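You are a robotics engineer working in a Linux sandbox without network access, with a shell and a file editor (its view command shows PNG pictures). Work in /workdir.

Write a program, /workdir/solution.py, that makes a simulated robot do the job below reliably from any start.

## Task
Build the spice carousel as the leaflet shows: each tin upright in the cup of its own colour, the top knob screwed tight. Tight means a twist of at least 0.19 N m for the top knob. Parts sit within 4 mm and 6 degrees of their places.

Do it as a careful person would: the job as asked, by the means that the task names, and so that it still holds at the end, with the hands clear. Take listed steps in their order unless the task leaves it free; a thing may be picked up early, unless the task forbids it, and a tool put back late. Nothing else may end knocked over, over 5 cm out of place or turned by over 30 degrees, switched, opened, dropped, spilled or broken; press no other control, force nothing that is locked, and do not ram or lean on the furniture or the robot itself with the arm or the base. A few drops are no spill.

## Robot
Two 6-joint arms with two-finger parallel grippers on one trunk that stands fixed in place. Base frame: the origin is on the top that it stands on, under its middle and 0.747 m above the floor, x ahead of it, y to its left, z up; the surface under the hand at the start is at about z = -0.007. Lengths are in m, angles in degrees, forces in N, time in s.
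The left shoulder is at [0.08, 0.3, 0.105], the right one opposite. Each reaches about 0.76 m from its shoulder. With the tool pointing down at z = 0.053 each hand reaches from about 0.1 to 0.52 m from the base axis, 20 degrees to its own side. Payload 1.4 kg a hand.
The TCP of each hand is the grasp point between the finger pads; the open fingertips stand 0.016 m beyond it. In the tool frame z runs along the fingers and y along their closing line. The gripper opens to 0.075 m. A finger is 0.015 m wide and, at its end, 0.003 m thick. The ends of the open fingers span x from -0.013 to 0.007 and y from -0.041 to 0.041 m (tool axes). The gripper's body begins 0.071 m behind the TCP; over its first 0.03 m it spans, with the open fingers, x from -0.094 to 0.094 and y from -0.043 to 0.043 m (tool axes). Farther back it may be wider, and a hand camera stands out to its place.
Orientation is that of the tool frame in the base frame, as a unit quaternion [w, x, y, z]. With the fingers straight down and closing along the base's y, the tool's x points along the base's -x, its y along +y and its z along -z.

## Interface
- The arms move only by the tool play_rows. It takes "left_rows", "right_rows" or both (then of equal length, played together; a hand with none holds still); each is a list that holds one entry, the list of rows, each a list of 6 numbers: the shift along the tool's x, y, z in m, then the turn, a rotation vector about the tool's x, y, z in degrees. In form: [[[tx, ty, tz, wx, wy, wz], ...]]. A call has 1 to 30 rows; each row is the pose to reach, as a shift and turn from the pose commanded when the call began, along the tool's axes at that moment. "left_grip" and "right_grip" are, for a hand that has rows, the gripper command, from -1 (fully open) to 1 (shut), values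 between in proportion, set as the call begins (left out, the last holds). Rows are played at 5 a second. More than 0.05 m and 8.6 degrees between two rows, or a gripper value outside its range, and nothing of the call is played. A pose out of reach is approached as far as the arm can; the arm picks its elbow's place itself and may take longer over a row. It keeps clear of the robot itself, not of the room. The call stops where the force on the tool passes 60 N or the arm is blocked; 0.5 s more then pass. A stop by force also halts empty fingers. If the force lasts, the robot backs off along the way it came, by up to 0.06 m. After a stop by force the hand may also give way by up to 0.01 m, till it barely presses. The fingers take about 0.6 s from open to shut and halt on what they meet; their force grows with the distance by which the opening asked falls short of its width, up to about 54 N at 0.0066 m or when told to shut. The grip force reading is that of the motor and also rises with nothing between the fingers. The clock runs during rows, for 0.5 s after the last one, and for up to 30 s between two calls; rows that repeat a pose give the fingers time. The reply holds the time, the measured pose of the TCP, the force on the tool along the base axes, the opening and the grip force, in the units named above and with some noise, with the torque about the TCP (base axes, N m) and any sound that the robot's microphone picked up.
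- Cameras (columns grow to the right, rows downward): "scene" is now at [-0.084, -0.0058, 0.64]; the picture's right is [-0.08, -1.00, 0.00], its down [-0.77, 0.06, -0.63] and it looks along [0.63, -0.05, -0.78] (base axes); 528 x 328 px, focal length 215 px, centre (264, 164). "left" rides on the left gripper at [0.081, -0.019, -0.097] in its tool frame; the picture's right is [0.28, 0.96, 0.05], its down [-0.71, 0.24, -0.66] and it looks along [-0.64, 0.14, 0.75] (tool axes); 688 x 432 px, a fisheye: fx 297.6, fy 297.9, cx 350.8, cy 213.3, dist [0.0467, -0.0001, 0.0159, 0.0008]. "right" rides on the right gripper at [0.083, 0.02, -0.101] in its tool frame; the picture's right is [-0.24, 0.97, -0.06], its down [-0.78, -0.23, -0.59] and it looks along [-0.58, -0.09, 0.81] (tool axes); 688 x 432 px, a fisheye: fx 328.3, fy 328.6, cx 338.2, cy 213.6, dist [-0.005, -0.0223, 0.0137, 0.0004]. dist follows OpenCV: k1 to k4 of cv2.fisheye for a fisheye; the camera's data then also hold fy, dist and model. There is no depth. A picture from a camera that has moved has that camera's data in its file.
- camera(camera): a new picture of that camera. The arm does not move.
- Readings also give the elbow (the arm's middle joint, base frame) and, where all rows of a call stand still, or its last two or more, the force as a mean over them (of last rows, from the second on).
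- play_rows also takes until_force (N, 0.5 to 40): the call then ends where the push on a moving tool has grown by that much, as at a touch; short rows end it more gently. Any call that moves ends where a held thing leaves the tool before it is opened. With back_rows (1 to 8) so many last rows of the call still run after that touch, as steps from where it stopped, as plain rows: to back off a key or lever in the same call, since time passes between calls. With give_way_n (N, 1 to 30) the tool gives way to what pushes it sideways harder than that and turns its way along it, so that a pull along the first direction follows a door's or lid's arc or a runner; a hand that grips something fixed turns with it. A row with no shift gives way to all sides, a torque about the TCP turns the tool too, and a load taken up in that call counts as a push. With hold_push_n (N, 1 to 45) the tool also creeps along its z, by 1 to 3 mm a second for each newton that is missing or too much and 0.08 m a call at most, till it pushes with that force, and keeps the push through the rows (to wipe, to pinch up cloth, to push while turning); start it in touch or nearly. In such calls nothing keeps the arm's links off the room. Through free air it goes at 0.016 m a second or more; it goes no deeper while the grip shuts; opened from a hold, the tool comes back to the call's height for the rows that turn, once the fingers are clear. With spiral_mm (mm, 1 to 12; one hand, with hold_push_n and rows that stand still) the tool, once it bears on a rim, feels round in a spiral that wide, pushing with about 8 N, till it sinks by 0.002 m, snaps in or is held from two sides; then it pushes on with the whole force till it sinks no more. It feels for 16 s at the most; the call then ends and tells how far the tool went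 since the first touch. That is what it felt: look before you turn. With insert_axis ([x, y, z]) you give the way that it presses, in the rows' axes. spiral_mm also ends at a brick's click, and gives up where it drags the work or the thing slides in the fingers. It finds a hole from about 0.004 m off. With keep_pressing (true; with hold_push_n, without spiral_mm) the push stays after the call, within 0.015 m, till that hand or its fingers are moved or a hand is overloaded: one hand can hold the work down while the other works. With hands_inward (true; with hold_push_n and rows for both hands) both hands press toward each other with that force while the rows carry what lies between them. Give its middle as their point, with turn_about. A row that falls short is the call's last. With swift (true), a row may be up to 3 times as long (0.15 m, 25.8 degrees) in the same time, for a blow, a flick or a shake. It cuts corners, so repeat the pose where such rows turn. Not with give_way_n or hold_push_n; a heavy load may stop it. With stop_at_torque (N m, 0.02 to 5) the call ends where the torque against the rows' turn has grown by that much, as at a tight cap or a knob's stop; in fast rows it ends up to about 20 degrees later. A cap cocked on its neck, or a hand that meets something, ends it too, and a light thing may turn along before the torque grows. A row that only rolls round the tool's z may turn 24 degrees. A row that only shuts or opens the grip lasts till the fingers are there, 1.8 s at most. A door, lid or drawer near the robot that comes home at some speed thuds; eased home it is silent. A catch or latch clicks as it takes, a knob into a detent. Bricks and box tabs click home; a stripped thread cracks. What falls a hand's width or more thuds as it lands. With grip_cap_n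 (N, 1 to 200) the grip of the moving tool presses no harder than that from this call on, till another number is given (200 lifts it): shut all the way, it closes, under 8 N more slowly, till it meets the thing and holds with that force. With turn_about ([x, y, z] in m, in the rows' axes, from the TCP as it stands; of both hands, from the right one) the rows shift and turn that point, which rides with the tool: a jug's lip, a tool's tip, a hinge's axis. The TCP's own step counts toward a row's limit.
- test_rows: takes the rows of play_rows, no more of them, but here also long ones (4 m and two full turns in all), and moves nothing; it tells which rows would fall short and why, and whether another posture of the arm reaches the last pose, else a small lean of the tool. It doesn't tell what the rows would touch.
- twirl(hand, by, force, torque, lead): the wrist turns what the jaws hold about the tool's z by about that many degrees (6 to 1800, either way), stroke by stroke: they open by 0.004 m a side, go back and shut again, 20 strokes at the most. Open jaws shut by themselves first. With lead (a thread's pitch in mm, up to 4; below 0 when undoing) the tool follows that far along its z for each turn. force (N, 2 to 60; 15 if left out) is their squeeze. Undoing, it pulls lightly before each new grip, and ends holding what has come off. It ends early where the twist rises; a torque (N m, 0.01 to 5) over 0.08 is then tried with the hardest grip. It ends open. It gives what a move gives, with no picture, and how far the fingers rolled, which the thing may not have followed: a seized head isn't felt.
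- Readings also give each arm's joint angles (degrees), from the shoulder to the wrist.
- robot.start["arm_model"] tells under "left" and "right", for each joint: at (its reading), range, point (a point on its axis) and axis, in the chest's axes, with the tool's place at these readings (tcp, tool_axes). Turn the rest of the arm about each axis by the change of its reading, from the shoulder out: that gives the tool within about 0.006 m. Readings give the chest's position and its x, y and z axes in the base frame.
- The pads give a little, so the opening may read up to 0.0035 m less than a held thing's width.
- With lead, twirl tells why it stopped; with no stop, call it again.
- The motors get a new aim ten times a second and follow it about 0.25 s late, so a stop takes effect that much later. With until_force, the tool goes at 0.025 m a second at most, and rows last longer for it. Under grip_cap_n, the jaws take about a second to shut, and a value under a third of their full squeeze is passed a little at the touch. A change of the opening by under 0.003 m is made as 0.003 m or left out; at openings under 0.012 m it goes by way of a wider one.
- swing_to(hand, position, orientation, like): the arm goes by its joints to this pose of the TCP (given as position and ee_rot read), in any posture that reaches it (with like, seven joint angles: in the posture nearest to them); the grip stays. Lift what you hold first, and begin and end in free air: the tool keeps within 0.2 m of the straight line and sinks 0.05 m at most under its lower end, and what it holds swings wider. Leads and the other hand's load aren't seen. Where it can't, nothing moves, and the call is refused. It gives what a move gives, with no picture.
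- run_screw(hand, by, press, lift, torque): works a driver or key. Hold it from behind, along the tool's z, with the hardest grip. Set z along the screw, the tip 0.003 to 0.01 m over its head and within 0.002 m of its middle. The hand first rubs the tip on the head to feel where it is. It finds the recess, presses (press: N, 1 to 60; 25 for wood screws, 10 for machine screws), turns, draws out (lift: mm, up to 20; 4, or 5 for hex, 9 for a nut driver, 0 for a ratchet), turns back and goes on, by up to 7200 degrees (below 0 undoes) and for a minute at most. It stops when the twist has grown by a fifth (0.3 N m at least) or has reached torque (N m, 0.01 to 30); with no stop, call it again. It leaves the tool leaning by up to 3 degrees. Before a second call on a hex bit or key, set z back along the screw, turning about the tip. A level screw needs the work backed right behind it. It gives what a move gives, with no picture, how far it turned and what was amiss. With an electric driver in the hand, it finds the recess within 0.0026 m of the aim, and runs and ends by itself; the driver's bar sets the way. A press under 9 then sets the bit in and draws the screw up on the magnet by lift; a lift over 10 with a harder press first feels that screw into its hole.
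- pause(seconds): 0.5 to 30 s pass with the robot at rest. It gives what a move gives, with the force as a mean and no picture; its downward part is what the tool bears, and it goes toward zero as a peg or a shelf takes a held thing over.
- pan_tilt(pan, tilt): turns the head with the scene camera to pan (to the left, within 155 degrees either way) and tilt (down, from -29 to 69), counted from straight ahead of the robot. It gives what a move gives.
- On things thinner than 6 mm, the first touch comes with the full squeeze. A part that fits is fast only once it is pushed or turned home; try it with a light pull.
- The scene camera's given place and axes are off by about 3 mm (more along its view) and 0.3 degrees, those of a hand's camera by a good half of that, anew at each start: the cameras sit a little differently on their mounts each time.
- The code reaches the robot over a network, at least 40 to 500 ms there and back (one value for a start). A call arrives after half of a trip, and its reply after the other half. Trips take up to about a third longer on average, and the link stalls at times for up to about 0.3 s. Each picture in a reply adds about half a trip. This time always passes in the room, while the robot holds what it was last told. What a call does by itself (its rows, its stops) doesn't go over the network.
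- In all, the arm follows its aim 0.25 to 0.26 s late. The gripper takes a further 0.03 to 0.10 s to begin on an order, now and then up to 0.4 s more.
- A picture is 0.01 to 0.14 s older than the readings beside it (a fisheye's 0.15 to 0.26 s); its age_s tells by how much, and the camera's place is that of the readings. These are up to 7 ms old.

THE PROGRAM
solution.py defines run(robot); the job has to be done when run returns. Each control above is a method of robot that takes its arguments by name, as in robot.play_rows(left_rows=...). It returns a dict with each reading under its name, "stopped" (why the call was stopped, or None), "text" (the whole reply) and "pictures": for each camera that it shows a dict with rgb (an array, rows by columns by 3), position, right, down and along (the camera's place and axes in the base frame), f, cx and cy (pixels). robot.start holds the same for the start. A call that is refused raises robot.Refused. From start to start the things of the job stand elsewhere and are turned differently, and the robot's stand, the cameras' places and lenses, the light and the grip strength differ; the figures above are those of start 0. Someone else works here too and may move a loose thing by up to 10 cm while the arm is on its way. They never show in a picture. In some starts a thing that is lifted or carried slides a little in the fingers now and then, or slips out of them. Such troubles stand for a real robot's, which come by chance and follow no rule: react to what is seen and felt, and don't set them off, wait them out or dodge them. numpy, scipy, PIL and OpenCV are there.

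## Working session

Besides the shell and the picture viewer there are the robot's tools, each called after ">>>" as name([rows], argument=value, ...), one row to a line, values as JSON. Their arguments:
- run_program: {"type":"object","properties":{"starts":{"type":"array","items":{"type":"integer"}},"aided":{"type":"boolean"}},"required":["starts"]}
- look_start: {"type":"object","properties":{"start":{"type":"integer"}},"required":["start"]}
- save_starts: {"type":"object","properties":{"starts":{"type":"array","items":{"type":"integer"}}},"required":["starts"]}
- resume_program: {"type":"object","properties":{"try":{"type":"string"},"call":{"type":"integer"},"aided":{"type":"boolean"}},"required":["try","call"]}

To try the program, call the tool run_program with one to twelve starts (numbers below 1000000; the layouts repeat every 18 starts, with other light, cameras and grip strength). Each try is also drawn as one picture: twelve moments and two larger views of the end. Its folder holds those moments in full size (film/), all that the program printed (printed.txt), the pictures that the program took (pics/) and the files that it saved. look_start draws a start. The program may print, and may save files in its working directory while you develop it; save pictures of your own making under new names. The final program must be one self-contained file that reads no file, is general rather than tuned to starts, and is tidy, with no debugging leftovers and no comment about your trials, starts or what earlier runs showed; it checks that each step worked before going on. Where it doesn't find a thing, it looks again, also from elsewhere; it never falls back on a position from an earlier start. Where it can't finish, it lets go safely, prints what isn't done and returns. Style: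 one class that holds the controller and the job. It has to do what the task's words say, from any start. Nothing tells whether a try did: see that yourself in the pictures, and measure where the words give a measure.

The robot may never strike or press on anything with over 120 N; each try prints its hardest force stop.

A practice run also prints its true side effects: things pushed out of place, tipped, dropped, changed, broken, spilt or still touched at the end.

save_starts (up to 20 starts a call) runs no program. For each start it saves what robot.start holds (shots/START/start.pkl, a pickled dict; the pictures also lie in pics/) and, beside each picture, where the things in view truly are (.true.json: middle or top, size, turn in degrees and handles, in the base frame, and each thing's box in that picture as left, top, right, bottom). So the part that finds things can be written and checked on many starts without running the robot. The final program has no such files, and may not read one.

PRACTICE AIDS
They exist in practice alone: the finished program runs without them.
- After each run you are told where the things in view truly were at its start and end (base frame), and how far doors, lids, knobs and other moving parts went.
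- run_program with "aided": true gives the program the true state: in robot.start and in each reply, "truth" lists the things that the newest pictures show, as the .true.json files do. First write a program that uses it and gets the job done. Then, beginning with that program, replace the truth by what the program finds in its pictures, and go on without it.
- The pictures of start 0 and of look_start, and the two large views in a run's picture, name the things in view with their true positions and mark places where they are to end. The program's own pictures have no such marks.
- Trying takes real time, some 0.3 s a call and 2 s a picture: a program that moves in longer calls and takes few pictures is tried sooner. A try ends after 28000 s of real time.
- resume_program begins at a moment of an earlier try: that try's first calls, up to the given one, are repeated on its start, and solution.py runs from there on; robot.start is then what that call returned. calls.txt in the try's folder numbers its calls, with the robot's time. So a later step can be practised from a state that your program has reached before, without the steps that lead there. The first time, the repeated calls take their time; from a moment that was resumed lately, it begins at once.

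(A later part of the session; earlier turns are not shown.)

```bash
cd /workdir && cat src/g_hand.py
```

```text
    # ------------------------------------------------------------ taking and placing

    def width_of(self, part):
        return self.size * (SHAPES[part.kind].height if part.by_ends else GRIPS[part.kind][1] * MM)

    def grip_point(self, part):
        height = SHAPES[part.kind].height / 2 if part.by_ends else GRIPS[part.kind][0] * MM / self.size
        return self.place_of(part, height)

    def seat_of(self, part):
        """What carries a part in the carousel, where its foot belongs, and how far over that it enters."""
        if part.kind == "tin":
            holder = next(self.parts[name] for name in CUPS if part.name in CUPS[name][0])
            place, depth = cup_places(holder.name)[part.name] * MM, CUP_HEIGHT * MM
        else:
            height = STACK[part.name] * MM
            holder, place, depth = self.base, (0, 0, height), SHAPES["base"].height - height
        return SimpleNamespace(holder=holder, point=(self.scaled(holder) @ [*place, 1])[:3], depth=depth * self.size)

    def seat_aim(self, arm, part, grip):
        seat = self.seat_of(part)
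        heights = np.linspace(max(seat.depth - 0.05, 0), max(seat.depth + 0.025, 0.04), 3)
        return self.best_aim(arm, part, [grip], seat.point, heights)

    def plan_pick(self, part, arms, pitches, point=None, onward=False, solids=None):
        """The best hand and aim to take a part, or None. With onward, the grip must also suit its seat."""
        best, best_worth = None, 0
        height = GRIPS[part.kind][0] * MM
        point = self.grip_point(part) - [0, 0, height] if point is None else point
        for arm in arms:
            for rank, pitch in enumerate(pitches):
                grip = np.array([0, 0, height, 0, pitch * DEG, 0])
                aim, ease = self.best_aim(arm, part, [grip], point, (0, 0.03, self.HOVER), solids)
                if onward and ease > self.enough:
                    ease = min(ease, self.seat_aim(arm, part, grip)[1])
                worth = ease - 0.03 * rank - 0.05 * arm.parked + self.whim()
                if ease > self.enough and worth > best_worth:
                    best, best_worth = (arm, aim), worth
        return best

    def plan_push(self, part):
        """The best hand, start and end with which shut fingers push a hemmed-in part into the open, or None."""
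        shell = moved(self.scaled(part), ROUND_SHAPES[part.kind].shell) * [1, 1, 0]
        middle = shell.mean(0)
        back = norm(shell - middle, axis=1).max() + 0.018
        aims = grid([0], [0], [min(GRIPS[part.kind][0], 18) * MM], self.YAWS[::2],
                    np.arange(-40, 51, 15) * DEG, np.arange(-24, 25, 12) * DEG)
        best, best_worth = None, 0
        for way in ring(16):
            spots = middle + np.outer((0, 0.02, 0.04, 0.06), way)
            gain = self.clearance(part, spots) - self.clearance(part, spots[:1])
            if gain.min() < -0.003 or gain[-1] < 0.008 or not self.on_table(spots, 6)[-1]:
                continue
            start, halfway, end = (aims + np.r_[middle + way * (run - back), 0, 0, 0] for run in (0, 0.035, 0.07))
            for arm in self.arms:
                ease = np.min([self.ease(arm, each, (0, 0.03, self.HOVER), self.SHUT, self.obstacles(touched))
                               for each, touched in ((start, None), (halfway, part), (end, part))], 0)
                worth = min(ease.max(), 0.6) + 6 * gain[-1] + 0.2 * self.whim()
                if ease.max() > 0.1 and worth > best_worth:
                    best, best_worth = (arm, start[ease.argmax()], end[ease.argmax()]), worth
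        return best

    def push_clear(self, arm, start, end):
        self.set_jaws(arm, self.SHUT)
        self.travel(arm, raised(start, self.HOVER))
        self.look(arm)
        self.creep(arm, start, (0.035, 0.014, 0), 3 * MM)
        self.slide(arm, end, 0.15)
        self.slide(arm, raised(end, self.HOVER))
        self.set_jaws(arm, 0.03)

    def spot(self, view, part, deviations, about=np.eye(4)):
        """Tells whether a picture shows a part where it should be, give or take these deviations."""
        return self.seen(view, part) or self.refit(view, part, deviations, about)

    def spot_seat(self, view, part):
        """Follows a part's seat if the base has slid or the turntable has spun. Tells whether it is still there."""
        holder = self.seat_of(part).holder
        missing = holder in view.missing
        shown = [other for other in [holder] + self.load_of(holder) if other.name in view.match and other is not part]
        unseen = [other for other in shown if not self.seen(view, other)]
        if holder not in unseen and len(unseen) <= 0.4 * len(shown):
            return True
        if self.refit(view, holder, spread(5 * (holder is self.base), 0, 0, 12)):
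            return True
        return self.refit(view, self.base, spread(10, 0, 0, 8)) or not missing

    def spot_seated(self, view, part):
        """Tells whether a picture shows a part anywhere on the post, or in or on its cup."""
        self.spot_seat(view, part)
        if part.kind != "tin":
            return self.spot(view, part, spread(1, 8, 2, 8)) or self.refit(view, part, spread(0, 60, 1, 8))
        # An empty cup looks a little like a tin that sits askew.
        return self.spot(view, part, spread(5, 8, 7, 0)) and (self.sits_right(part) or view.match[part.name] > 0.58)

    def leave_in_seat(self, part):
        """Notes that a part is no longer held, and has sunk into its seat or stuck on the way."""
        seat, pose = self.seat_of(part), self.frame_of(part)
        aside, high = norm(pose[:2, 3] - seat.point[:2]) / MM, abs(pose[2, 3] - seat.point[2]) / MM
        self.attach(part, seat.holder, shift(seat.point) @ turn(2, np.arctan2(pose[1, 0], pose[0, 0])),
                    spread(2 if part.kind == "tin" else 0.5, 2 + high, 2, 4))
        self.doubt(self.base, spread(0.5 + 0.7 * aside, 0, 0, 0))
        self.doubt(seat.holder, spread(0, 0, 0, aside))

    def check_hold(self, arm):
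        for part in self.load_of(arm):
            if arm.opening < self.width_of(part) - 0.011:
                if part is self.due() and norm(self.place_of(part)[:2] - self.seat_of(part).point[:2]) < 0.012:
                    self.leave_in_seat(part)
                else:
                    self.forget(part)
                self.set_jaws(arm, self.width_of(part) + 0.01)
                raise RuntimeError("the %s is not in the hand" % part.name)

    def grip_aim(self, part, aim):
        """The aim, turned like this one, that has a part between the pads."""
        yaw = aim[3] + self.lying(part) * wrap(4 * (self.heading(part) - aim[3])) / 4
        return np.r_[self.grip_point(part), yaw, aim[4:]]

    def allow_slip(self, part, times):
        """Notes that a part may have shifted between the pads. The knob's outline says too little of a slight tilt."""
        tilt = 0.2 if part.name == "knob" else 1
        self.doubt(part, times * self.SLIP * [1, 1, 1, 1, tilt, 1], inv(part.pose) @ PAD)

    def grasp(self, arm, part, aim):
        """Comes down the last bit on a part and takes hold of it."""
        self.creep(arm, self.grip_aim(part, aim), (0.014, 0), 1.2 * MM)
        if norm(self.lag(arm)) > 6 * MM:
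            raise RuntimeError("the hand can't get to the %s" % part.name)
        pose = self.frame_of(part)
        self.set_jaws(arm, 0, GRIPS[part.kind][2])
        self.attach(part, arm, pose, spread(1, 0, 0.5 + min(norm(pose[:2, 2]) / DEG, 6), 1))
        self.allow_slip(part, 1.5)
        part.tries = self.unreached = 0
        self.check_hold(arm)

    def pick(self, arm, part, aim):
        self.set_jaws(arm, self.width_of(part) + self.SLACK)
        self.travel(arm, raised(aim, self.HOVER))
        seen = False
        for far in (True, False):
            view = self.look(arm)
            plain = part.name in view.match if far else part in view.missing
            faint = seen and view.match.get(part.name, 0) > 0.75 * self.MATCH and not self.vacated(view, part)
            if plain and not self.spot(view, part, spread(8, 0, 0, 4)) and not faint:
                self.forget(part)
                raise RuntimeError("the %s is not where it was" % part.name)
            if far:
                seen = self.seen(view, part)
                self.creep(arm, self.grip_aim(part, aim), [0.035], 5 * MM)
        self.grasp(arm, part, aim)
        if not self.on_post(part):
            self.slide(arm, raised(arm.aim, self.HOVER), 0.4)

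    def watch(self, arm, part):
        """Measures how a part now lies in the hand, and all else in sight."""
        self.check_hold(arm)
        self.allow_slip(part, 1)
        view = self.look(arm)
        if not self.spot(view, part, 5 * self.SLIP, inv(part.pose) @ PAD):
            raise RuntimeError("the %s can't be seen in the hand" % part.name)
        return view

    def height_over_seat(self, part):
        return self.place_of(part)[2] - self.seat_of(part).point[2]

    def feel_in(self, arm, part, depth):
        """Lowers the held part lightly, and sways ever wider where it stops. Tells whether it went this far in."""
        height = self.seat_of(part).depth - depth
        self.slide(arm, raised(arm.aim, height - self.height_over_seat(part) + self.lag(arm)[2] - 5 * MM), 0.12)
        for sway in (2.5, 4, 5.5):
            if self.height_over_seat(part) > height:
                self.wiggle(arm, part, 0, sway * MM)
        return self.height_over_seat(part) <= height

    def start_thread(self, arm, knob):
        """Gives the held knob its first turn, and tries with a light pull whether the thread has taken it."""
        stand, (last, first) = arm.aim, self.strokes(arm, self.turning_pitch(arm))
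        for yaw in ((first + last) / 2, last):
            self.slide(arm, np.r_[stand[:3], yaw, stand[4:]], 1)
        self.threaded, height = True, self.height_over_seat(knob)
        self.slide(arm, raised(arm.aim, self.lag(arm)[2] + 0.009), 0.15)
        self.threaded = self.height_over_seat(knob) < height + 0.0035
        self.slide(arm, np.r_[stand[:3], arm.aim[3:]] if self.threaded else np.r_[arm.aim[:3], stand[3:]])
        return self.threaded

    def enter(self, arm, part):
        """Starts the held part into its cup or onto the post. Where it stops short, tries round about."""
        offsets = np.vstack([np.zeros(3), ring(6)[[0, 3, 1, 4, 2, 5]], 2 * ring(10)[[0, 5, 1, 6, 9, 4, 2, 7, 8, 3]]])
        self.threaded = False
        for attempt, offset in enumerate(offsets * 2.5 * MM):
            if not self.spot_seat(self.watch(arm, part), part):
                raise RuntimeError("the seat of the %s is not where it was" % part.name)
            seat = self.seat_of(part)
            mouth = seat.point + [0, 0, seat.depth] + turn(2, arm.aim[3])[:3, :3] @ offset
            aim = holding(aim_of(inv(part.pose)), mouth, arm.aim[3])
            self.creep(arm, aim, (0.016, 0.009, 0.004)[min(attempt, 1):], 0.6 * MM)
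            if part.name == "knob":
                self.feel_in(arm, part, 2 * MM)
                if self.height_over_seat(part) < seat.depth - 0.5 * MM and self.start_thread(arm, part):
                    return
            elif self.feel_in(arm, part, 4.5 * MM):
                if part.name in STACK:
                    self.feel_in(arm, part, (THREAD + 3) * MM * self.size)
                return
            self.slide(arm, raised(arm.aim, 0.026), 0.3)
        raise RuntimeError("the %s does not go in" % part.name)

    def wiggle(self, arm, part, sink, sway):
        """Twists the held part to and fro about its axis, while it sinks and sways to all sides in a star."""
        phase = np.linspace(0, 2 * np.pi, 49)
        axis = self.place_of(part)
        star = turn(2, phase / 2 + self.random.uniform(0, 2 * np.pi))[:, :3, 0] * np.sin(3 * phase)[:, None]
        points = axis + sway * star - np.outer(np.minimum(phase / 4, 1), [0, 0, sink])
        aims = holding(arm.aim - np.r_[axis, 0, 0, 0], points, arm.aim[3] + 18 * DEG * np.sin(2 * phase))
        gaps, leeway = self.room(arm, aims, arm.opening, self.obstacles(part))
        aims = aims[(gaps >= min(gaps[-1] - 0.002, 0.003)) & (leeway >= min(leeway[-1], 0))]
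        gaps = self.own_room(arm, self.commands_for(arm, aims, arm.push), arm.opening)
        self.follow(arm, aims[gaps >= min(np.percentile(gaps, 60), 0.002)])

    def press_on(self, arm, part, left, gain, stalls):
        """One step of lowering: gives way to the side, and sinks plainly or, under a push, with a wiggle."""
        side = np.array(self.reply[arm.name + "_ft_force"][:2])
        arm.aim = arm.aim + np.r_[side / (norm(side) + 0.1) * np.clip(norm(side) - 3, 0, 1.5) * MM, 0, 0, 0, 0]
        stand = arm.aim, arm.trim, arm.push
        try:
            if arm.push:
                sink = np.clip(min(gain, left), 0, 0.012) + 3 * MM - self.lag(arm)[2]
                self.wiggle(arm, part, sink, np.clip(stalls - 1, 0, 3) * 2 * MM)
            else:
                self.slide(arm, raised(arm.aim, -min(left + 2 * MM, 0.009, 0.012 - self.lag(arm)[2])), 0.25)
        except RuntimeError:
            self.check_hold(arm)
            arm.aim, arm.trim, arm.push = stand

    def lower(self, arm, part, height):
        """Lowers the held part to this height over its seat. Where it catches or sits tight, twists and pushes."""
        stalls = gain = 0
        left = self.height_over_seat(part) - height
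        for _ in range(70):
            pressing_home = arm.push and not height and gain > MM
            if stalls > 8 or left < (-3 if pressing_home else 2.5 + 0.15 * min(stalls, 2) * arm.push) * MM:
                break
            self.press_on(arm, part, left, gain, stalls)
            gain = left - (self.height_over_seat(part) + self.FLEX * arm.push - height)
            stalls = stalls + 1 if gain < MM else 0
            if gain < min(0.007 if arm.push else 0.005, left - 2.5 * MM):
                arm.push = min(arm.push + 3, 6 if part.kind == "tin" else 21)
            elif gain > 0.014:
                arm.push = max(arm.push - 3, 0)
            left -= gain
        if arm.push:
            arm.push, rebound = 0, self.FLEX * arm.push
            self.slide(arm, raised(arm.aim, self.lag(arm)[2] + rebound - 2 * MM))
        return stalls <= 8

    def lean_back(self, arm, part):
        """Leans the hand round a part on the post so that it can pass the post's top. Gives how low it can go."""
        heights = np.r_[np.arange(self.height_over_seat(part), 0.005, -0.004), 0]
        aims = np.vstack([arm.aim] + [np.r_[arm.aim[:3], arm.aim[3] + yaw * DEG, pitch * DEG, arm.aim[5]]
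                                      for yaw in range(-90, 91, 10) for pitch in (50, 53, 55, 56, 58)])
        gaps, leeway = self.room(arm, raised(aims, heights[:, None] - heights[0]).reshape(-1, 6),
                                 self.width_of(part) + self.SLACK, self.obstacles(part))
        gaps = np.minimum.accumulate(np.minimum(gaps, 0.06 * leeway).reshape(len(heights), -1))
        free = (gaps > 0.003).sum(0)
        twisted = raised(aims, heights[::6, None, None] - heights[0]) + np.outer([-18, 18], np.eye(6)[3])[:, None] * DEG
        spare = self.own_room(arm, self.commands_for(arm, twisted.reshape(-1, 6), 12), arm.opening)
        spare = np.clip(spare, -0.03, 0.005).reshape(-1, len(aims)).mean(0)
        best = np.argmax(free + 200 * (np.clip(gaps[-1], 0.003, 0.007) + spare) - 3 * norm(aims - arm.aim, axis=1))
        if best:
            pose, before = self.frame_of(part), self.tool(arm) @ PAD
            self.set_jaws(arm, 0, 12)
            self.slide(arm, aims[best] + [0, 0, 0, 0, 2 * DEG, 0], 0.5)
            self.slide(arm, aims[best], 0.5)
            self.set_jaws(arm, 0, GRIPS[part.kind][2])
            pose = shift([0, 0, (self.tool(arm) @ PAD - before)[2, 3]]) @ pose @ turn(2, aims[best, 3] - aims[0, 3])
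            self.attach(part, arm, pose, spread(1, 1, 1, 2))
        return heights[min(free[best], len(heights) - 1)]

    def let_go(self, arm, part):
        """Opens the hand, draws back a little and looks."""
        self.set_jaws(arm, self.width_of(part) + 0.01)
        self.slide(arm, raised(arm.aim, 0.032), 0.3)
        return self.look(arm)

    def on_post(self, part):
        """Whether a part is so far down the post, or the knob on its thread, that it may not come off freely."""
        seat = self.seat_of(part)
        offset = self.place_of(part) - seat.point - [0, 0, seat.depth]
        depth = (16 if part.name != "knob" else -2 if self.threaded else 7) * MM
        return part.name in STACK and norm(offset[:2]) < 0.012 and offset[2] < -depth

    def sits_right(self, part):
        pose = self.frame_of(part)
        return norm(pose[:3, 3] - self.seat_of(part).point) < 3.3 * MM and norm(pose[:2, 2]) < 5 * DEG

    def bring_home(self, arm, part):
        """Takes the held part down into its seat, lets go and sees whether it sits right."""
        if part.name == "knob":
            return self.screw(arm, part)
        seat = self.seat_of(part)
        height = max(seat.depth - 0.05, 0)
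        if not self.lower(arm, part, height) and not self.on_post(part):
            self.wiggle(arm, part, -0.018, 0)
            self.slide(arm, raised(arm.aim, 0.025), 0.3)
            raise RuntimeError("the %s catches on its way down" % part.name)
        upper = arm.aim
        for again in range(3):
            if again:
                self.grasp(arm, part, arm.aim)
            self.lower(arm, part, self.lean_back(arm, part) if height and not again else 0)
            self.leave_in_seat(part)
            seen = self.spot_seated(self.let_go(arm, part), part)
            part.done = seen and self.sits_right(part)
            if part.done or not seen or part.kind == "tin":
                break
        if arm.aim[2] < upper[2]:
            self.slide(arm, raised(arm.aim, upper[2] - arm.aim[2]), 0.6)
        self.slide(arm, raised(upper, max(seat.point[2] + seat.depth + 0.032, arm.aim[2] + 0.008) - upper[2]), 0.6)

    def insert(self, arm, part, aim):
        self.travel(arm, raised(aim, self.seat_of(part).depth + 0.025))
        self.enter(arm, part)
        self.bring_home(arm, part)

    def choose_spot(self, arm, part, grips):
        """A free spot and aim that suit these grips; at best one from which the part can go on to its seat."""
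        tried, choice = [], None
        for spot in self.free_spots(part):
            if len(tried) < 110 and norm(spot - arm.shoulder[:3, 3]) < 0.62 and all(
                    norm(spot - other) > 0.035 for other in tried):
                tried.append(spot)
                aim, ease = self.best_aim(arm, part, grips, spot, (0, 0.03, self.HOVER))
                if ease > self.enough:
                    if self.plan_pick(part, self.arms_for(part), GRIPS[part.kind][3], spot, onward=self.due() is part):
                        return spot, aim
                    choice = choice or (spot, aim)
        return choice

    def lay_down(self, arm, part, pitches):
        """Lays the held part on its side with the first of these pitches, where the next one can take it again."""
        height = SHAPES[part.kind].radius * self.size
        choice = self.choose_spot(arm, part, [np.array([0, 0, height, 0, pitch, 0]) for pitch in pitches])
        if choice is None or abs(pitches[0]) > 56 * DEG or part.kind not in TALL:
            raise RuntimeError("there is no place to set the %s down" % part.name)
        self.travel(arm, raised(choice[1], self.HOVER))
        self.creep(arm, choice[1], (0.03, 0.006), 3 * MM)
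        self.slide(arm, raised(arm.aim, -0.009), 0.15)
        self.forget(part)
        self.let_go(arm, part)
        self.slide(arm, raised(arm.aim, 0.04))
        self.find(self.look(arm))

    @staticmethod
    def standing_grip(part):
        """The grip to reckon with when a part is stood up. The knob rights itself, so the hand may lean less."""
        grip = aim_of(inv(part.pose))
        if part.name == "knob":
            grip[4] = np.clip(np.clip(grip[4], -38 * DEG, 38 * DEG), grip[4] - 12 * DEG, grip[4] + 12 * DEG)
        return grip

    def set_down(self, arm, part):
        """Stands the held part on a free spot, or lays it there if the grip does not allow that."""
        if part.by_ends:
            return self.lay_down(arm, part, [10 * DEG])
        grip = self.standing_grip(part)
        choice = self.choose_spot(arm, part, [grip])
        if choice is None:
            way = np.sign(grip[4])
            return self.lay_down(arm, part, [grip[4] - way * 90 * DEG, (3 - 45 * way) * DEG])
        spot, aim = choice
        self.travel(arm, raised(aim, self.HOVER))
        if part.tries < 6:
            self.watch(arm, part)
        self.creep(arm, holding(self.standing_grip(part), spot, aim[3]), (0.03, 0.006), 3 * MM)
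        self.slide(arm, raised(arm.aim, -0.009), 0.15)
        self.attach(part, None, shift(spot) @ turn(2, np.arctan2(*self.frame_of(part)[1::-1, 0])), spread(2, 0, 0, 3))
        part.sure = not self.ambiguous(part)
        if not self.spot(self.let_go(arm, part), part, spread(6, 0, 0, 8)):
            self.forget(part)
        self.slide(arm, raised(arm.aim, 0.04))

    # ------------------------------------------------------------ the knob

    @staticmethod
    def turning_pitch(arm):
        return np.clip(arm.aim[4], 32 * DEG, 46 * DEG)

    def strokes(self, arm, pitch):
        """The least and the greatest yaw between which a hand can turn the knob."""
        knob = self.parts["knob"]
        point = self.seat_of(knob).point
        yaws = np.arctan2(*(point - arm.shoulder[:3, 3])[1::-1]) + np.arange(-65, 66, 5) * DEG
        aims = holding(np.array([0, 0, GRIPS["knob"][0] * MM, 0, pitch, 0]), point, yaws)
        runs, _ = ndimage.label(self.ease(arm, aims, (0, 0.018), self.width_of(knob) + self.SLACK,
                                          self.obstacles(knob)) > self.enough)
        if not runs.any():
            return 0, 0
        return yaws[runs == np.bincount(runs)[1:].argmax() + 1][[0, -1]]

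    def twist(self, arm, step):
        """Turns a hand clockwise by a small step (degrees). Gives the twist that is then read."""
        self.slide(arm, arm.aim - [0, 0, 0, step * DEG, 0, 0])
        return self.reply[arm.name + "_torque"][2]

    @property
    def tight(self):
        """Whether the knob has borne twice the twist asked for, or that twist in many of the noisy readings."""
        return max(self.twists) > 2 * self.TIGHT or sum(twist > self.TIGHT for twist in self.twists) > 20

    def tighten(self, arm, knob, last):
        """Turns on by small steps until the knob is tight, runs free or the stroke ends. Tells if it ran free.

        Steps with open jaws first show the joints' own friction. A push keeps the base from turning along.
        """
        self.set_jaws(arm, self.width_of(knob) + 0.008)
        friction = np.mean([self.twist(arm, 1) for _ in range(8)][2:])
        self.set_jaws(arm, 0)
        steps, arm.push = 0, 6
        try:
            while wrap(arm.aim[3] - last) > 0 and not self.tight:
                self.twists.append(self.twist(arm, 0.6 if self.twists[-1] > 0.15 else 1.2) - friction)
                steps += 1
                if steps > 25 and np.mean(self.twists[-8:]) < 0.001 * steps:
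                    return True
        finally:
            arm.push = 0
            self.slide(arm, arm.aim)
        return False

    def screw(self, arm, knob):
        """Screws the held knob down stroke by stroke, and tightens it."""
        pitch = self.turning_pitch(arm)
        last, first = self.strokes(arm, pitch)
        free, self.twists = True, [0]
        for _ in range(60):
            end = np.r_[arm.aim[:2], arm.aim[2] - 0.002, last, arm.aim[4:]]
            free = free and self.slide(arm, end, 1, stop_at_torque=0.12)
            if not free and wrap(arm.aim[3] - last) > min(25 * DEG, (first - last) / 2):
                free = self.tighten(arm, knob, last)
            self.set_jaws(arm, self.width_of(knob) + 0.011)
            if knob.holder is arm:
                self.attach(knob, self.base, shift(self.seat_of(knob).point + [0, 0, self.height_over_seat(knob)]),
                            spread(0.4, 2, 0.5, 0))
            if not self.tight:
                self.slide(arm, np.r_[self.place_of(knob, GRIPS["knob"][0] * MM), first, pitch, 0], 1)
            self.doubt(knob, spread(0, 0.7, 0, 0))
            self.doubt(self.base, spread(0.3, 0, 0, 0.5))
            view = self.look(arm)
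            if view.match.get(knob.name, 0) < self.MATCH / 2 and not self.refit(view, knob, spread(3, 4, 5, 0)):
                raise RuntimeError("the knob can't be seen on the post")
            if self.tight:
                return self.slide(arm, raised(np.r_[arm.aim[:3], (first + last) / 2, 46 * DEG, 0], 0.035))
            self.creep(arm, np.r_[self.place_of(knob, GRIPS["knob"][0] * MM), first, pitch, 0], [0], 1.2 * MM)
            self.set_jaws(arm, 0, 18)
        raise RuntimeError("the knob does not get tight")
```

```bash
cd /workdir && awk '/insert .* knob/{f=1} f' runs/058_start308/out.txt | cut -c1-220 | head -150
```

```text
 723 1357  insert left knob (330 164 213)(-30 38 -0)
 727 1363   spot knob 0.69 #157  (-3 -0 19)(-0 39 0)
 727 1363   together left base True 0.42
 730 1367   creep 3 lag (0.2 0.1 0.3) 
 730 1367    h (16.4) depth (-4.3) lag (0.2 0.1 0.3) F [0.7, -0.1, 0.7]
 731 1368    h (8.1) depth (4.0) lag (0.6 -0.4 3.0) F [-0.1, 0.2, -0.2]
 731 1368   pull
 733 1372    h (8.3) depth (3.8) lag (2.4 1.3 3.2) F [-0.6, 0.4, -0.3]
 734 1374    h (16.3) depth (-4.2) lag (1.3 1.3 -1.0) F [-0.7, 0.3, -0.4]
 735 1378   caught False
 737 1380   spot knob 0.68 #158  (-2 -0 19)(-0 40 1)
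 737 1380   together left base True 0.39
 739 1383   creep 2 lag (-0.2 -0.1 0.7) 
 739 1383    h (16.8) depth (-4.7) lag (-0.2 -0.1 0.7) F [-0.3, 1.9, 0.1]
 740 1385    h (11.8) depth (0.2) lag (0.6 -0.1 6.7) F [0.4, -0.5, 2.1]
 740 1385    wiggle (0.0 2.5) 0
 741 1390    h (12.4) depth (-0.3) lag (3.9 -1.9 7.2) F [-0.1, 0.3, 3.4]
 741 1390    wiggle (0.0 4.0) 0
 742 1396    h (12.4) depth (-0.3) lag (3.8 -2.4 7.2) F [-0.1, 0.7, 2.6]
 742 1396    wiggle (0.0 5.5) 0
 743 1402    h (12.2) depth (-0.1) lag (3.3 -2.7 7.0) F [-0.7, 0.2, 3.1]
 745 1404   spot knob 0.66 #159  (-2 -0 19)(-0 41 1)
 745 1404   together left base True 0.41
 747 1406   creep 2 lag (0.1 0.3 -0.1) 
 747 1406    h (16.0) depth (-3.9) lag (0.1 0.3 -0.1) F [-0.4, -1.4, -0.6]
 748 1408    h (10.5) depth (1.5) lag (1.2 -0.3 5.4) F [0.1, -0.8, 3.1]
 748 1408    wiggle (0.0 2.5) 0
 749 1414    h (8.2) depth (3.9) lag (2.2 -1.3 3.1) F [-0.6, 0.0, -0.4]
 749 1414   pull
 751 1418    h (8.1) depth (4.0) lag (4.5 0.9 3.0) F [-0.4, -1.6, 0.2]
 752 1419    h (17.7) depth (-5.7) lag (1.0 1.3 0.7) F [-0.4, 0.7, -1.1]
 753 1424   caught False
 755 1425   spot knob 0.72 #160  (-2 -0 19)(0 41 1)
 755 1425   together left base True 0.38
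 761 1432   creep 6 lag (0.2 -0.0 -0.5) 
 761 1432    h (15.6) depth (-3.5) lag (0.2 -0.0 -0.5) F [0.2, -0.4, 1.4]
 762 1434    h (11.4) depth (0.7) lag (0.1 0.5 6.3) F [-1.1, 0.0, 2.4]
 762 1434    wiggle (0.0 2.5) 0
 763 1440    h (11.6) depth (0.4) lag (2.8 -0.2 6.5) F [-0.6, 1.2, 2.9]
 763 1440    wiggle (0.0 4.0) 0
 764 1446    h (11.7) depth (0.3) lag (3.3 1.0 6.6) F [0.7, 1.2, 2.8]
 764 1446    wiggle (0.0 5.5) 0
 765 1451    h (11.8) depth (0.2) lag (4.3 0.2 6.7) F [1.7, 0.0, 3.2]
 767 1453   spot knob 0.63 #161  (-2 -0 19)(0 41 2)
 767 1453   together left base True 0.33
 770 1457   creep 3 lag (0.2 0.2 0.0) 
 770 1457    h (16.1) depth (-4.0) lag (0.2 0.2 0.0) F [-1.0, 0.0, -0.3]
 771 1459    h (11.2) depth (0.9) lag (-0.2 0.4 6.1) F [-0.6, 0.2, 2.1]
 771 1459    wiggle (0.0 2.5) 0
 772 1464    h (8.0) depth (4.0) lag (2.7 -0.0 2.9) F [1.3, 0.2, 0.1]
 772 1464   pull
 774 1468    h (7.7) depth (4.3) lag (4.3 2.4 2.6) F [0.6, -0.2, -0.3]
 775 1470    h (15.2) depth (-3.1) lag (1.7 1.9 -1.6) F [-0.9, -0.3, -1.5]
 776 1474   caught False
 778 1476   spot knob 0.72 #162  (-2 -0 19)(-0 42 2)
 778 1476   together left base True 0.36
 780 1479   creep 2 lag (0.3 0.3 0.3) 
 780 1479    h (16.4) depth (-4.3) lag (0.3 0.3 0.3) F [0.1, -1.0, 0.1]
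 781 1481    h (9.3) depth (2.7) lag (0.6 -1.3 4.2) F [1.0, -1.4, 0.9]
 781 1481   pull
 783 1485    h (7.7) depth (4.4) lag (2.6 -0.6 2.6) F [-0.8, -0.3, 1.9]
 784 1486    h (16.2) depth (-4.2) lag (0.9 -0.8 -0.4) F [-1.1, 0.2, -1.0]
 785 1490   caught False
 787 1492   spot knob 0.70 #163  (-2 -0 19)(0 42 2)
 787 1492   together left base True 0.33
 790 1496   creep 3 lag (0.2 -0.1 0.9) 
 790 1496    h (16.9) depth (-4.8) lag (0.2 -0.1 0.9) F [0.2, 0.1, -0.8]
 791 1498    h (11.3) depth (0.7) lag (0.5 -0.9 6.2) F [-0.3, 0.0, 1.9]
 791 1498    wiggle (0.0 2.5) 0
 792 1504    h (11.9) depth (0.1) lag (4.0 -2.2 6.8) F [1.2, 0.3, 2.5]
 792 1504    wiggle (0.0 4.0) 0
 793 1509    h (11.8) depth (0.2) lag (4.0 -1.4 6.7) F [-0.4, 0.7, 2.3]
 793 1509    wiggle (0.0 5.5) 0
 794 1515    h (11.6) depth (0.4) lag (3.1 -2.1 6.5) F [0.8, 0.1, 2.3]
 796 1517   spot knob 0.78 #164  (-2 -0 19)(0 42 2)
 796 1517   together left base True 0.34
 799 1521   creep 3 lag (0.2 0.1 -0.6) 
 799 1521    h (15.4) depth (-3.4) lag (0.2 0.1 -0.6) F [0.9, -0.8, 0.8]
 800 1522    h (11.6) depth (0.4) lag (0.6 0.4 6.5) F [0.1, -0.7, 2.3]
 800 1522    wiggle (0.0 2.5) 0
 801 1528    h (12.2) depth (-0.2) lag (3.2 -1.5 7.1) F [0.4, -0.5, 2.7]
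 801 1528    wiggle (0.0 4.0) 0
 802 1534    h (12.3) depth (-0.3) lag (3.6 0.4 7.2) F [-1.8, 0.3, 0.4]
 802 1534    wiggle (0.0 5.5) 0
 803 1540    h (12.3) depth (-0.3) lag (4.7 0.5 7.2) F [-0.8, 1.2, 2.3]
 805 1541   spot knob 0.70 #165  (-2 -0 19)(-0 42 1)
 805 1541   together left base True 0.36
 807 1544   creep 2 lag (-0.2 0.3 -0.3) 
 807 1544    h (15.8) depth (-3.7) lag (-0.2 0.3 -0.3) F [-0.1, -0.3, 0.9]
 808 1546    h (10.7) depth (1.4) lag (0.5 0.2 5.6) F [0.2, 0.3, 0.9]
 808 1546    wiggle (0.0 2.5) 0
 809 1552    h (8.2) depth (3.9) lag (4.1 -2.1 3.1) F [0.8, -0.5, 0.2]
 809 1552   pull
 811 1556    h (8.5) depth (3.6) lag (6.7 0.4 3.4) F [0.1, 0.1, -0.4]
 812 1557    h (17.4) depth (-5.4) lag (0.7 1.7 -0.0) F [-0.2, -1.0, -0.7]
 813 1562   caught False
 815 1563   spot knob 0.69 #166  (-2 -0 19)(0 41 1)
 815 1563   together left base True 0.24
 819 1568   creep 4 lag (-0.1 0.5 0.5) 
 819 1568    h (16.5) depth (-4.5) lag (-0.1 0.5 0.5) F [0.8, -0.9, 0.4]
 820 1570    h (11.9) depth (0.1) lag (-0.4 0.3 6.8) F [0.2, -0.1, 2.1]
 820 1570    wiggle (0.0 2.5) 0
 821 1576    h (12.5) depth (-0.4) lag (2.6 -0.7 7.4) F [-0.4, 0.5, 2.5]
 821 1576    wiggle (0.0 4.0) 0
 822 1581    h (12.4) depth (-0.3) lag (1.9 0.2 7.3) F [1.2, 0.0, 2.6]
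 822 1581    wiggle (0.0 5.5) 0
 823 1587    h (12.4) depth (-0.3) lag (2.8 -1.5 7.3) F [1.6, 0.9, 2.9]
 825 1589   spot knob 0.70 #167  (-2 -0 19)(-0 41 1)
 825 1589   together left base True 0.39
 831 1595   creep 6 lag (0.0 0.3 -0.6) 
 831 1595    h (15.4) depth (-3.4) lag (0.0 0.3 -0.6) F [-1.5, 1.3, -1.1]
 832 1597    h (10.9) depth (1.2) lag (-0.1 0.5 5.8) F [-0.7, -0.3, 2.7]
 832 1597    wiggle (0.0 2.5) 0
 833 1603    h (9.6) depth (2.5) lag (4.8 -0.4 4.5) F [-0.2, 0.2, -0.3]
 833 1603   pull
 835 1607    h (8.5) depth (3.5) lag (7.5 1.5 3.4) F [1.4, -0.2, -0.2]
 836 1608    h (17.5) depth (-5.5) lag (1.9 2.6 0.0) F [-0.7, -0.1, -0.7]
 837 1613   caught False
 839 1614   spot knob 0.69 #168  (-2 -0 19)(0 41 2)
 839 1614   together left base True 0.36
 842 1618   creep 3 lag (-0.1 -0.4 -0.4) 
 842 1618    h (15.7) depth (-3.6) lag (-0.1 -0.4 -0.4) F [0.4, -0.1, -0.2]
 843 1620    h (11.5) depth (0.6) lag (-0.5 -0.6 6.4) F [0.2, -0.1, 3.4]
 843 1620    wiggle (0.0 2.5) 0
 844 1626    h (11.9) depth (0.2) lag (2.5 -2.1 6.7) F [-0.4, 1.0, 1.0]
 844 1626    wiggle (0.0 4.0) 0
 845 1632    h (11.8) depth (0.2) lag (2.0 -1.9 6.7) F [-0.6, 0.0, 0.4]
 845 1632    wiggle (0.0 5.5) 0
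 846 1637    h (12.0) depth (0.1) lag (3.4 -1.9 6.8) F [-0.1, 0.8, 0.5]
 848 1639   spot knob 0.79 #169  (-2 -0 19)(-0 42 2)
 848 1639   together left base True 0.41
 851 1643   creep 3 lag (0.2 0.5 0.3) 
 851 1643    h (16.3) depth (-4.3) lag (0.2 0.5 0.3) F [1.4, -0.7, 0.9]
 852 1644    h (10.9) depth (1.1) lag (0.2 -0.0 5.9) F [0.4, -0.3, 2.2]
 852 1644    wiggle (0.0 2.5) 0
 853 1650    h (10.8) depth (1.3) lag (1.7 -3.2 5.7) F [-0.7, 0.0, 1.7]
 853 1650    wiggle (0.0 4.0) 0
 854 1656    h (8.6) depth (3.4) lag (3.1 -4.8 3.5) F [1.2, -0.9, 0.2]
 854 1656   pull
 856 1660    h (8.4) depth (3.7) lag (4.8 -2.7 3.2) F [-0.5, -1.3, -1.4]
 857 1661    h (15.9) depth (-3.9) lag (1.0 -0.8 -1.4) F [0.2, -0.5, -1.1]
 858 1666   caught False
 860 1667   spot knob 0.67 #170  (-2 -0 19)(0 42 2)
 860 1667   together left base True 0.37
 863 1672   creep 3 lag (-0.2 -0.2 -0.3) 
 863 1672    h (15.7) depth (-3.6) lag (-0.2 -0.2 -0.3) F [0.3, -0.7, 0.1]
 864 1673    h (11.5) depth (0.6) lag (0.0 -0.3 6.4) F [0.4, -0.5, 2.8]
 864 1673    wiggle (0.0 2.5) 0
 865 1679    h (11.7) depth (0.3) lag (3.6 -1.6 6.6) F [0.0, 1.0, 3.1]
 865 1679    wiggle (0.0 4.0) 0
```

```bash
cd /workdir && awk '/insert .* knob/{f=1} f' runs/058_start308/out.txt | grep -nE "insert|caught|Trying|pick|set_down|screw|built|grasp" | cut -c1-160; echo; awk '/insert .* knob/{f=1} f' runs/058_start308/out.txt | grep -B22 -A25 "caught True" | cut -c1-200
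```

```text
1: 723 1357  insert left knob (330 164 213)(-30 38 -0)
10: 735 1378   caught False
32: 753 1424   caught False
54: 776 1474   caught False
63: 785 1490   caught False
96: 813 1562   caught False
118: 837 1613   caught False
142: 858 1666   caught False
168: 880 1725   caught False
183: 894 1761   caught False
198: 907 1796   caught False
199:Trying again: the knob does not go in
201: 908 1797  insert left knob (327 165 213)(-30 41 2)
210: 920 1815   caught False
219: 930 1833   caught False
230: 943 1859   caught False
239: 952 1875   caught False
250: 962 1898   caught False
263: 974 1927   caught False
274: 984 1949   caught False
300:1006 2009   caught False
311:1016 2031   caught False
326:1028 2065   caught False
341:1041 2100   caught False
356:1053 2134   caught False
401:Trying again: the knob does not go in
403:1089 2233  insert left knob (327 165 213)(-7 42 6)
413:1102 2260   caught False
424:1112 2284   caught False
435:1122 2308   caught False
446:1133 2333   caught False
467:1151 2380   caught False
500:1182 2456   caught False
546:1222 2560   caught False
592:1270 2672   caught False
593:Trying again: the knob does not go in
595:1271 2673  set_down left knob
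611:1290 2701  pick left knob (403 331 22)(-7 33 0)
615:1301 2717  insert left knob (327 163 214)(-38 33 -0)
626:1314 2740   caught True
650:The carousel is built. The knob was tightened with 0.45 N m.

1290 2701   base  size 1.003
1290 2701  inspect right (403 331 0)
1290 2701   base  size 1.003
1290 2701  inspect right (403 331 0)
1290 2701   base  size 1.003
1290 2701   sure True
1290 2701 STEP knob size 1.003 cpu 72
1290 2701  pick left knob (403 331 22)(-7 33 0)
1295 2709   spot knob 0.59 #218  
1301 2717   held w (-0.1) lag (-1.4 -0.2 -6.2)
1301 2717 STEP knob size 1.003 cpu 72
1301 2717  insert left knob (327 163 214)(-38 33 -0)
1305 2722   spot knob 0.51 #221  (-2 -0 22)(-0 33 1)
1305 2722   together left base True 0.41
1308 2726   creep 3 lag (-0.4 -0.1 -0.3) 
1308 2726    h (15.7) depth (-3.7) lag (-0.4 -0.1 -0.3) F [0.1, -0.6, 0.3]
1309 2728    h (10.8) depth (1.2) lag (-0.3 -0.2 5.7) F [0.5, -0.7, 1.9]
1309 2728    wiggle (0.0 2.5) 0
1310 2734    h (6.1) depth (6.0) lag (-0.3 -3.2 1.0) F [-0.5, -1.7, 2.7]
1310 2734   pull
1312 2738    h (6.1) depth (6.0) lag (-0.7 -2.9 1.0) F [0.2, 1.1, -0.9]
1313 2739    h (6.6) depth (5.5) lag (-0.5 -2.7 -8.5) F [-2.2, -2.3, -7.5]
1314 2740   caught True
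1316 2742    h (4.0) depth (8.0) lag (-1.0 -1.9 1.0) F [0.5, -0.5, 0.6]
!! STOP stopped in row 6 (left hand): the torque grew by the amount asked; the commanded pose is now the measured one
-0.02 0.02 -0.04 0.0 -0.04 0.04 0.01 0.04 0.19 0.1 0.06 0.0 0.23 0.33 0.34 0.45 1456 3019 STEP knob size 1.002 cpu 77
1456 3019  review knob
1456 3019  inspect left (324 161 192)
1460 3023   base  size 1.002
1460 3023   spot knob 0.73 #243  off(0.6 0.7 -0.6)5.3
1460 3023  inspect left (324 161 192)
1464 3027   base  size 1.003
1464 3027   spot knob 0.71 #245  off(0.7 0.7 -0.7)3.2
1467 3037  audit ['sumac']
1467 3037 STEP sumac size 1.003 cpu 78
1467 3037  review sumac
1467 3037  inspect left (368 189 128)
1467 3037   base  size 1.003
1467 3037  inspect left (368 189 128)
1467 3037   base  size 1.003
1467 3037  inspect left (368 189 128)
1472 3047   base  size 1.002
1472 3047   spot sumac 0.82 #248  off(0.0 -0.4 -0.5)0.5
1472 3047  inspect left (367 189 128)
1476 3052   base  size 1.002
1476 3052   spot sumac 0.76 #250  off(-0.4 0.3 -0.0)0.6
The carousel is built. The knob was tightened with 0.45 N m.
END real 6767 sim 3062 cpu 79
```

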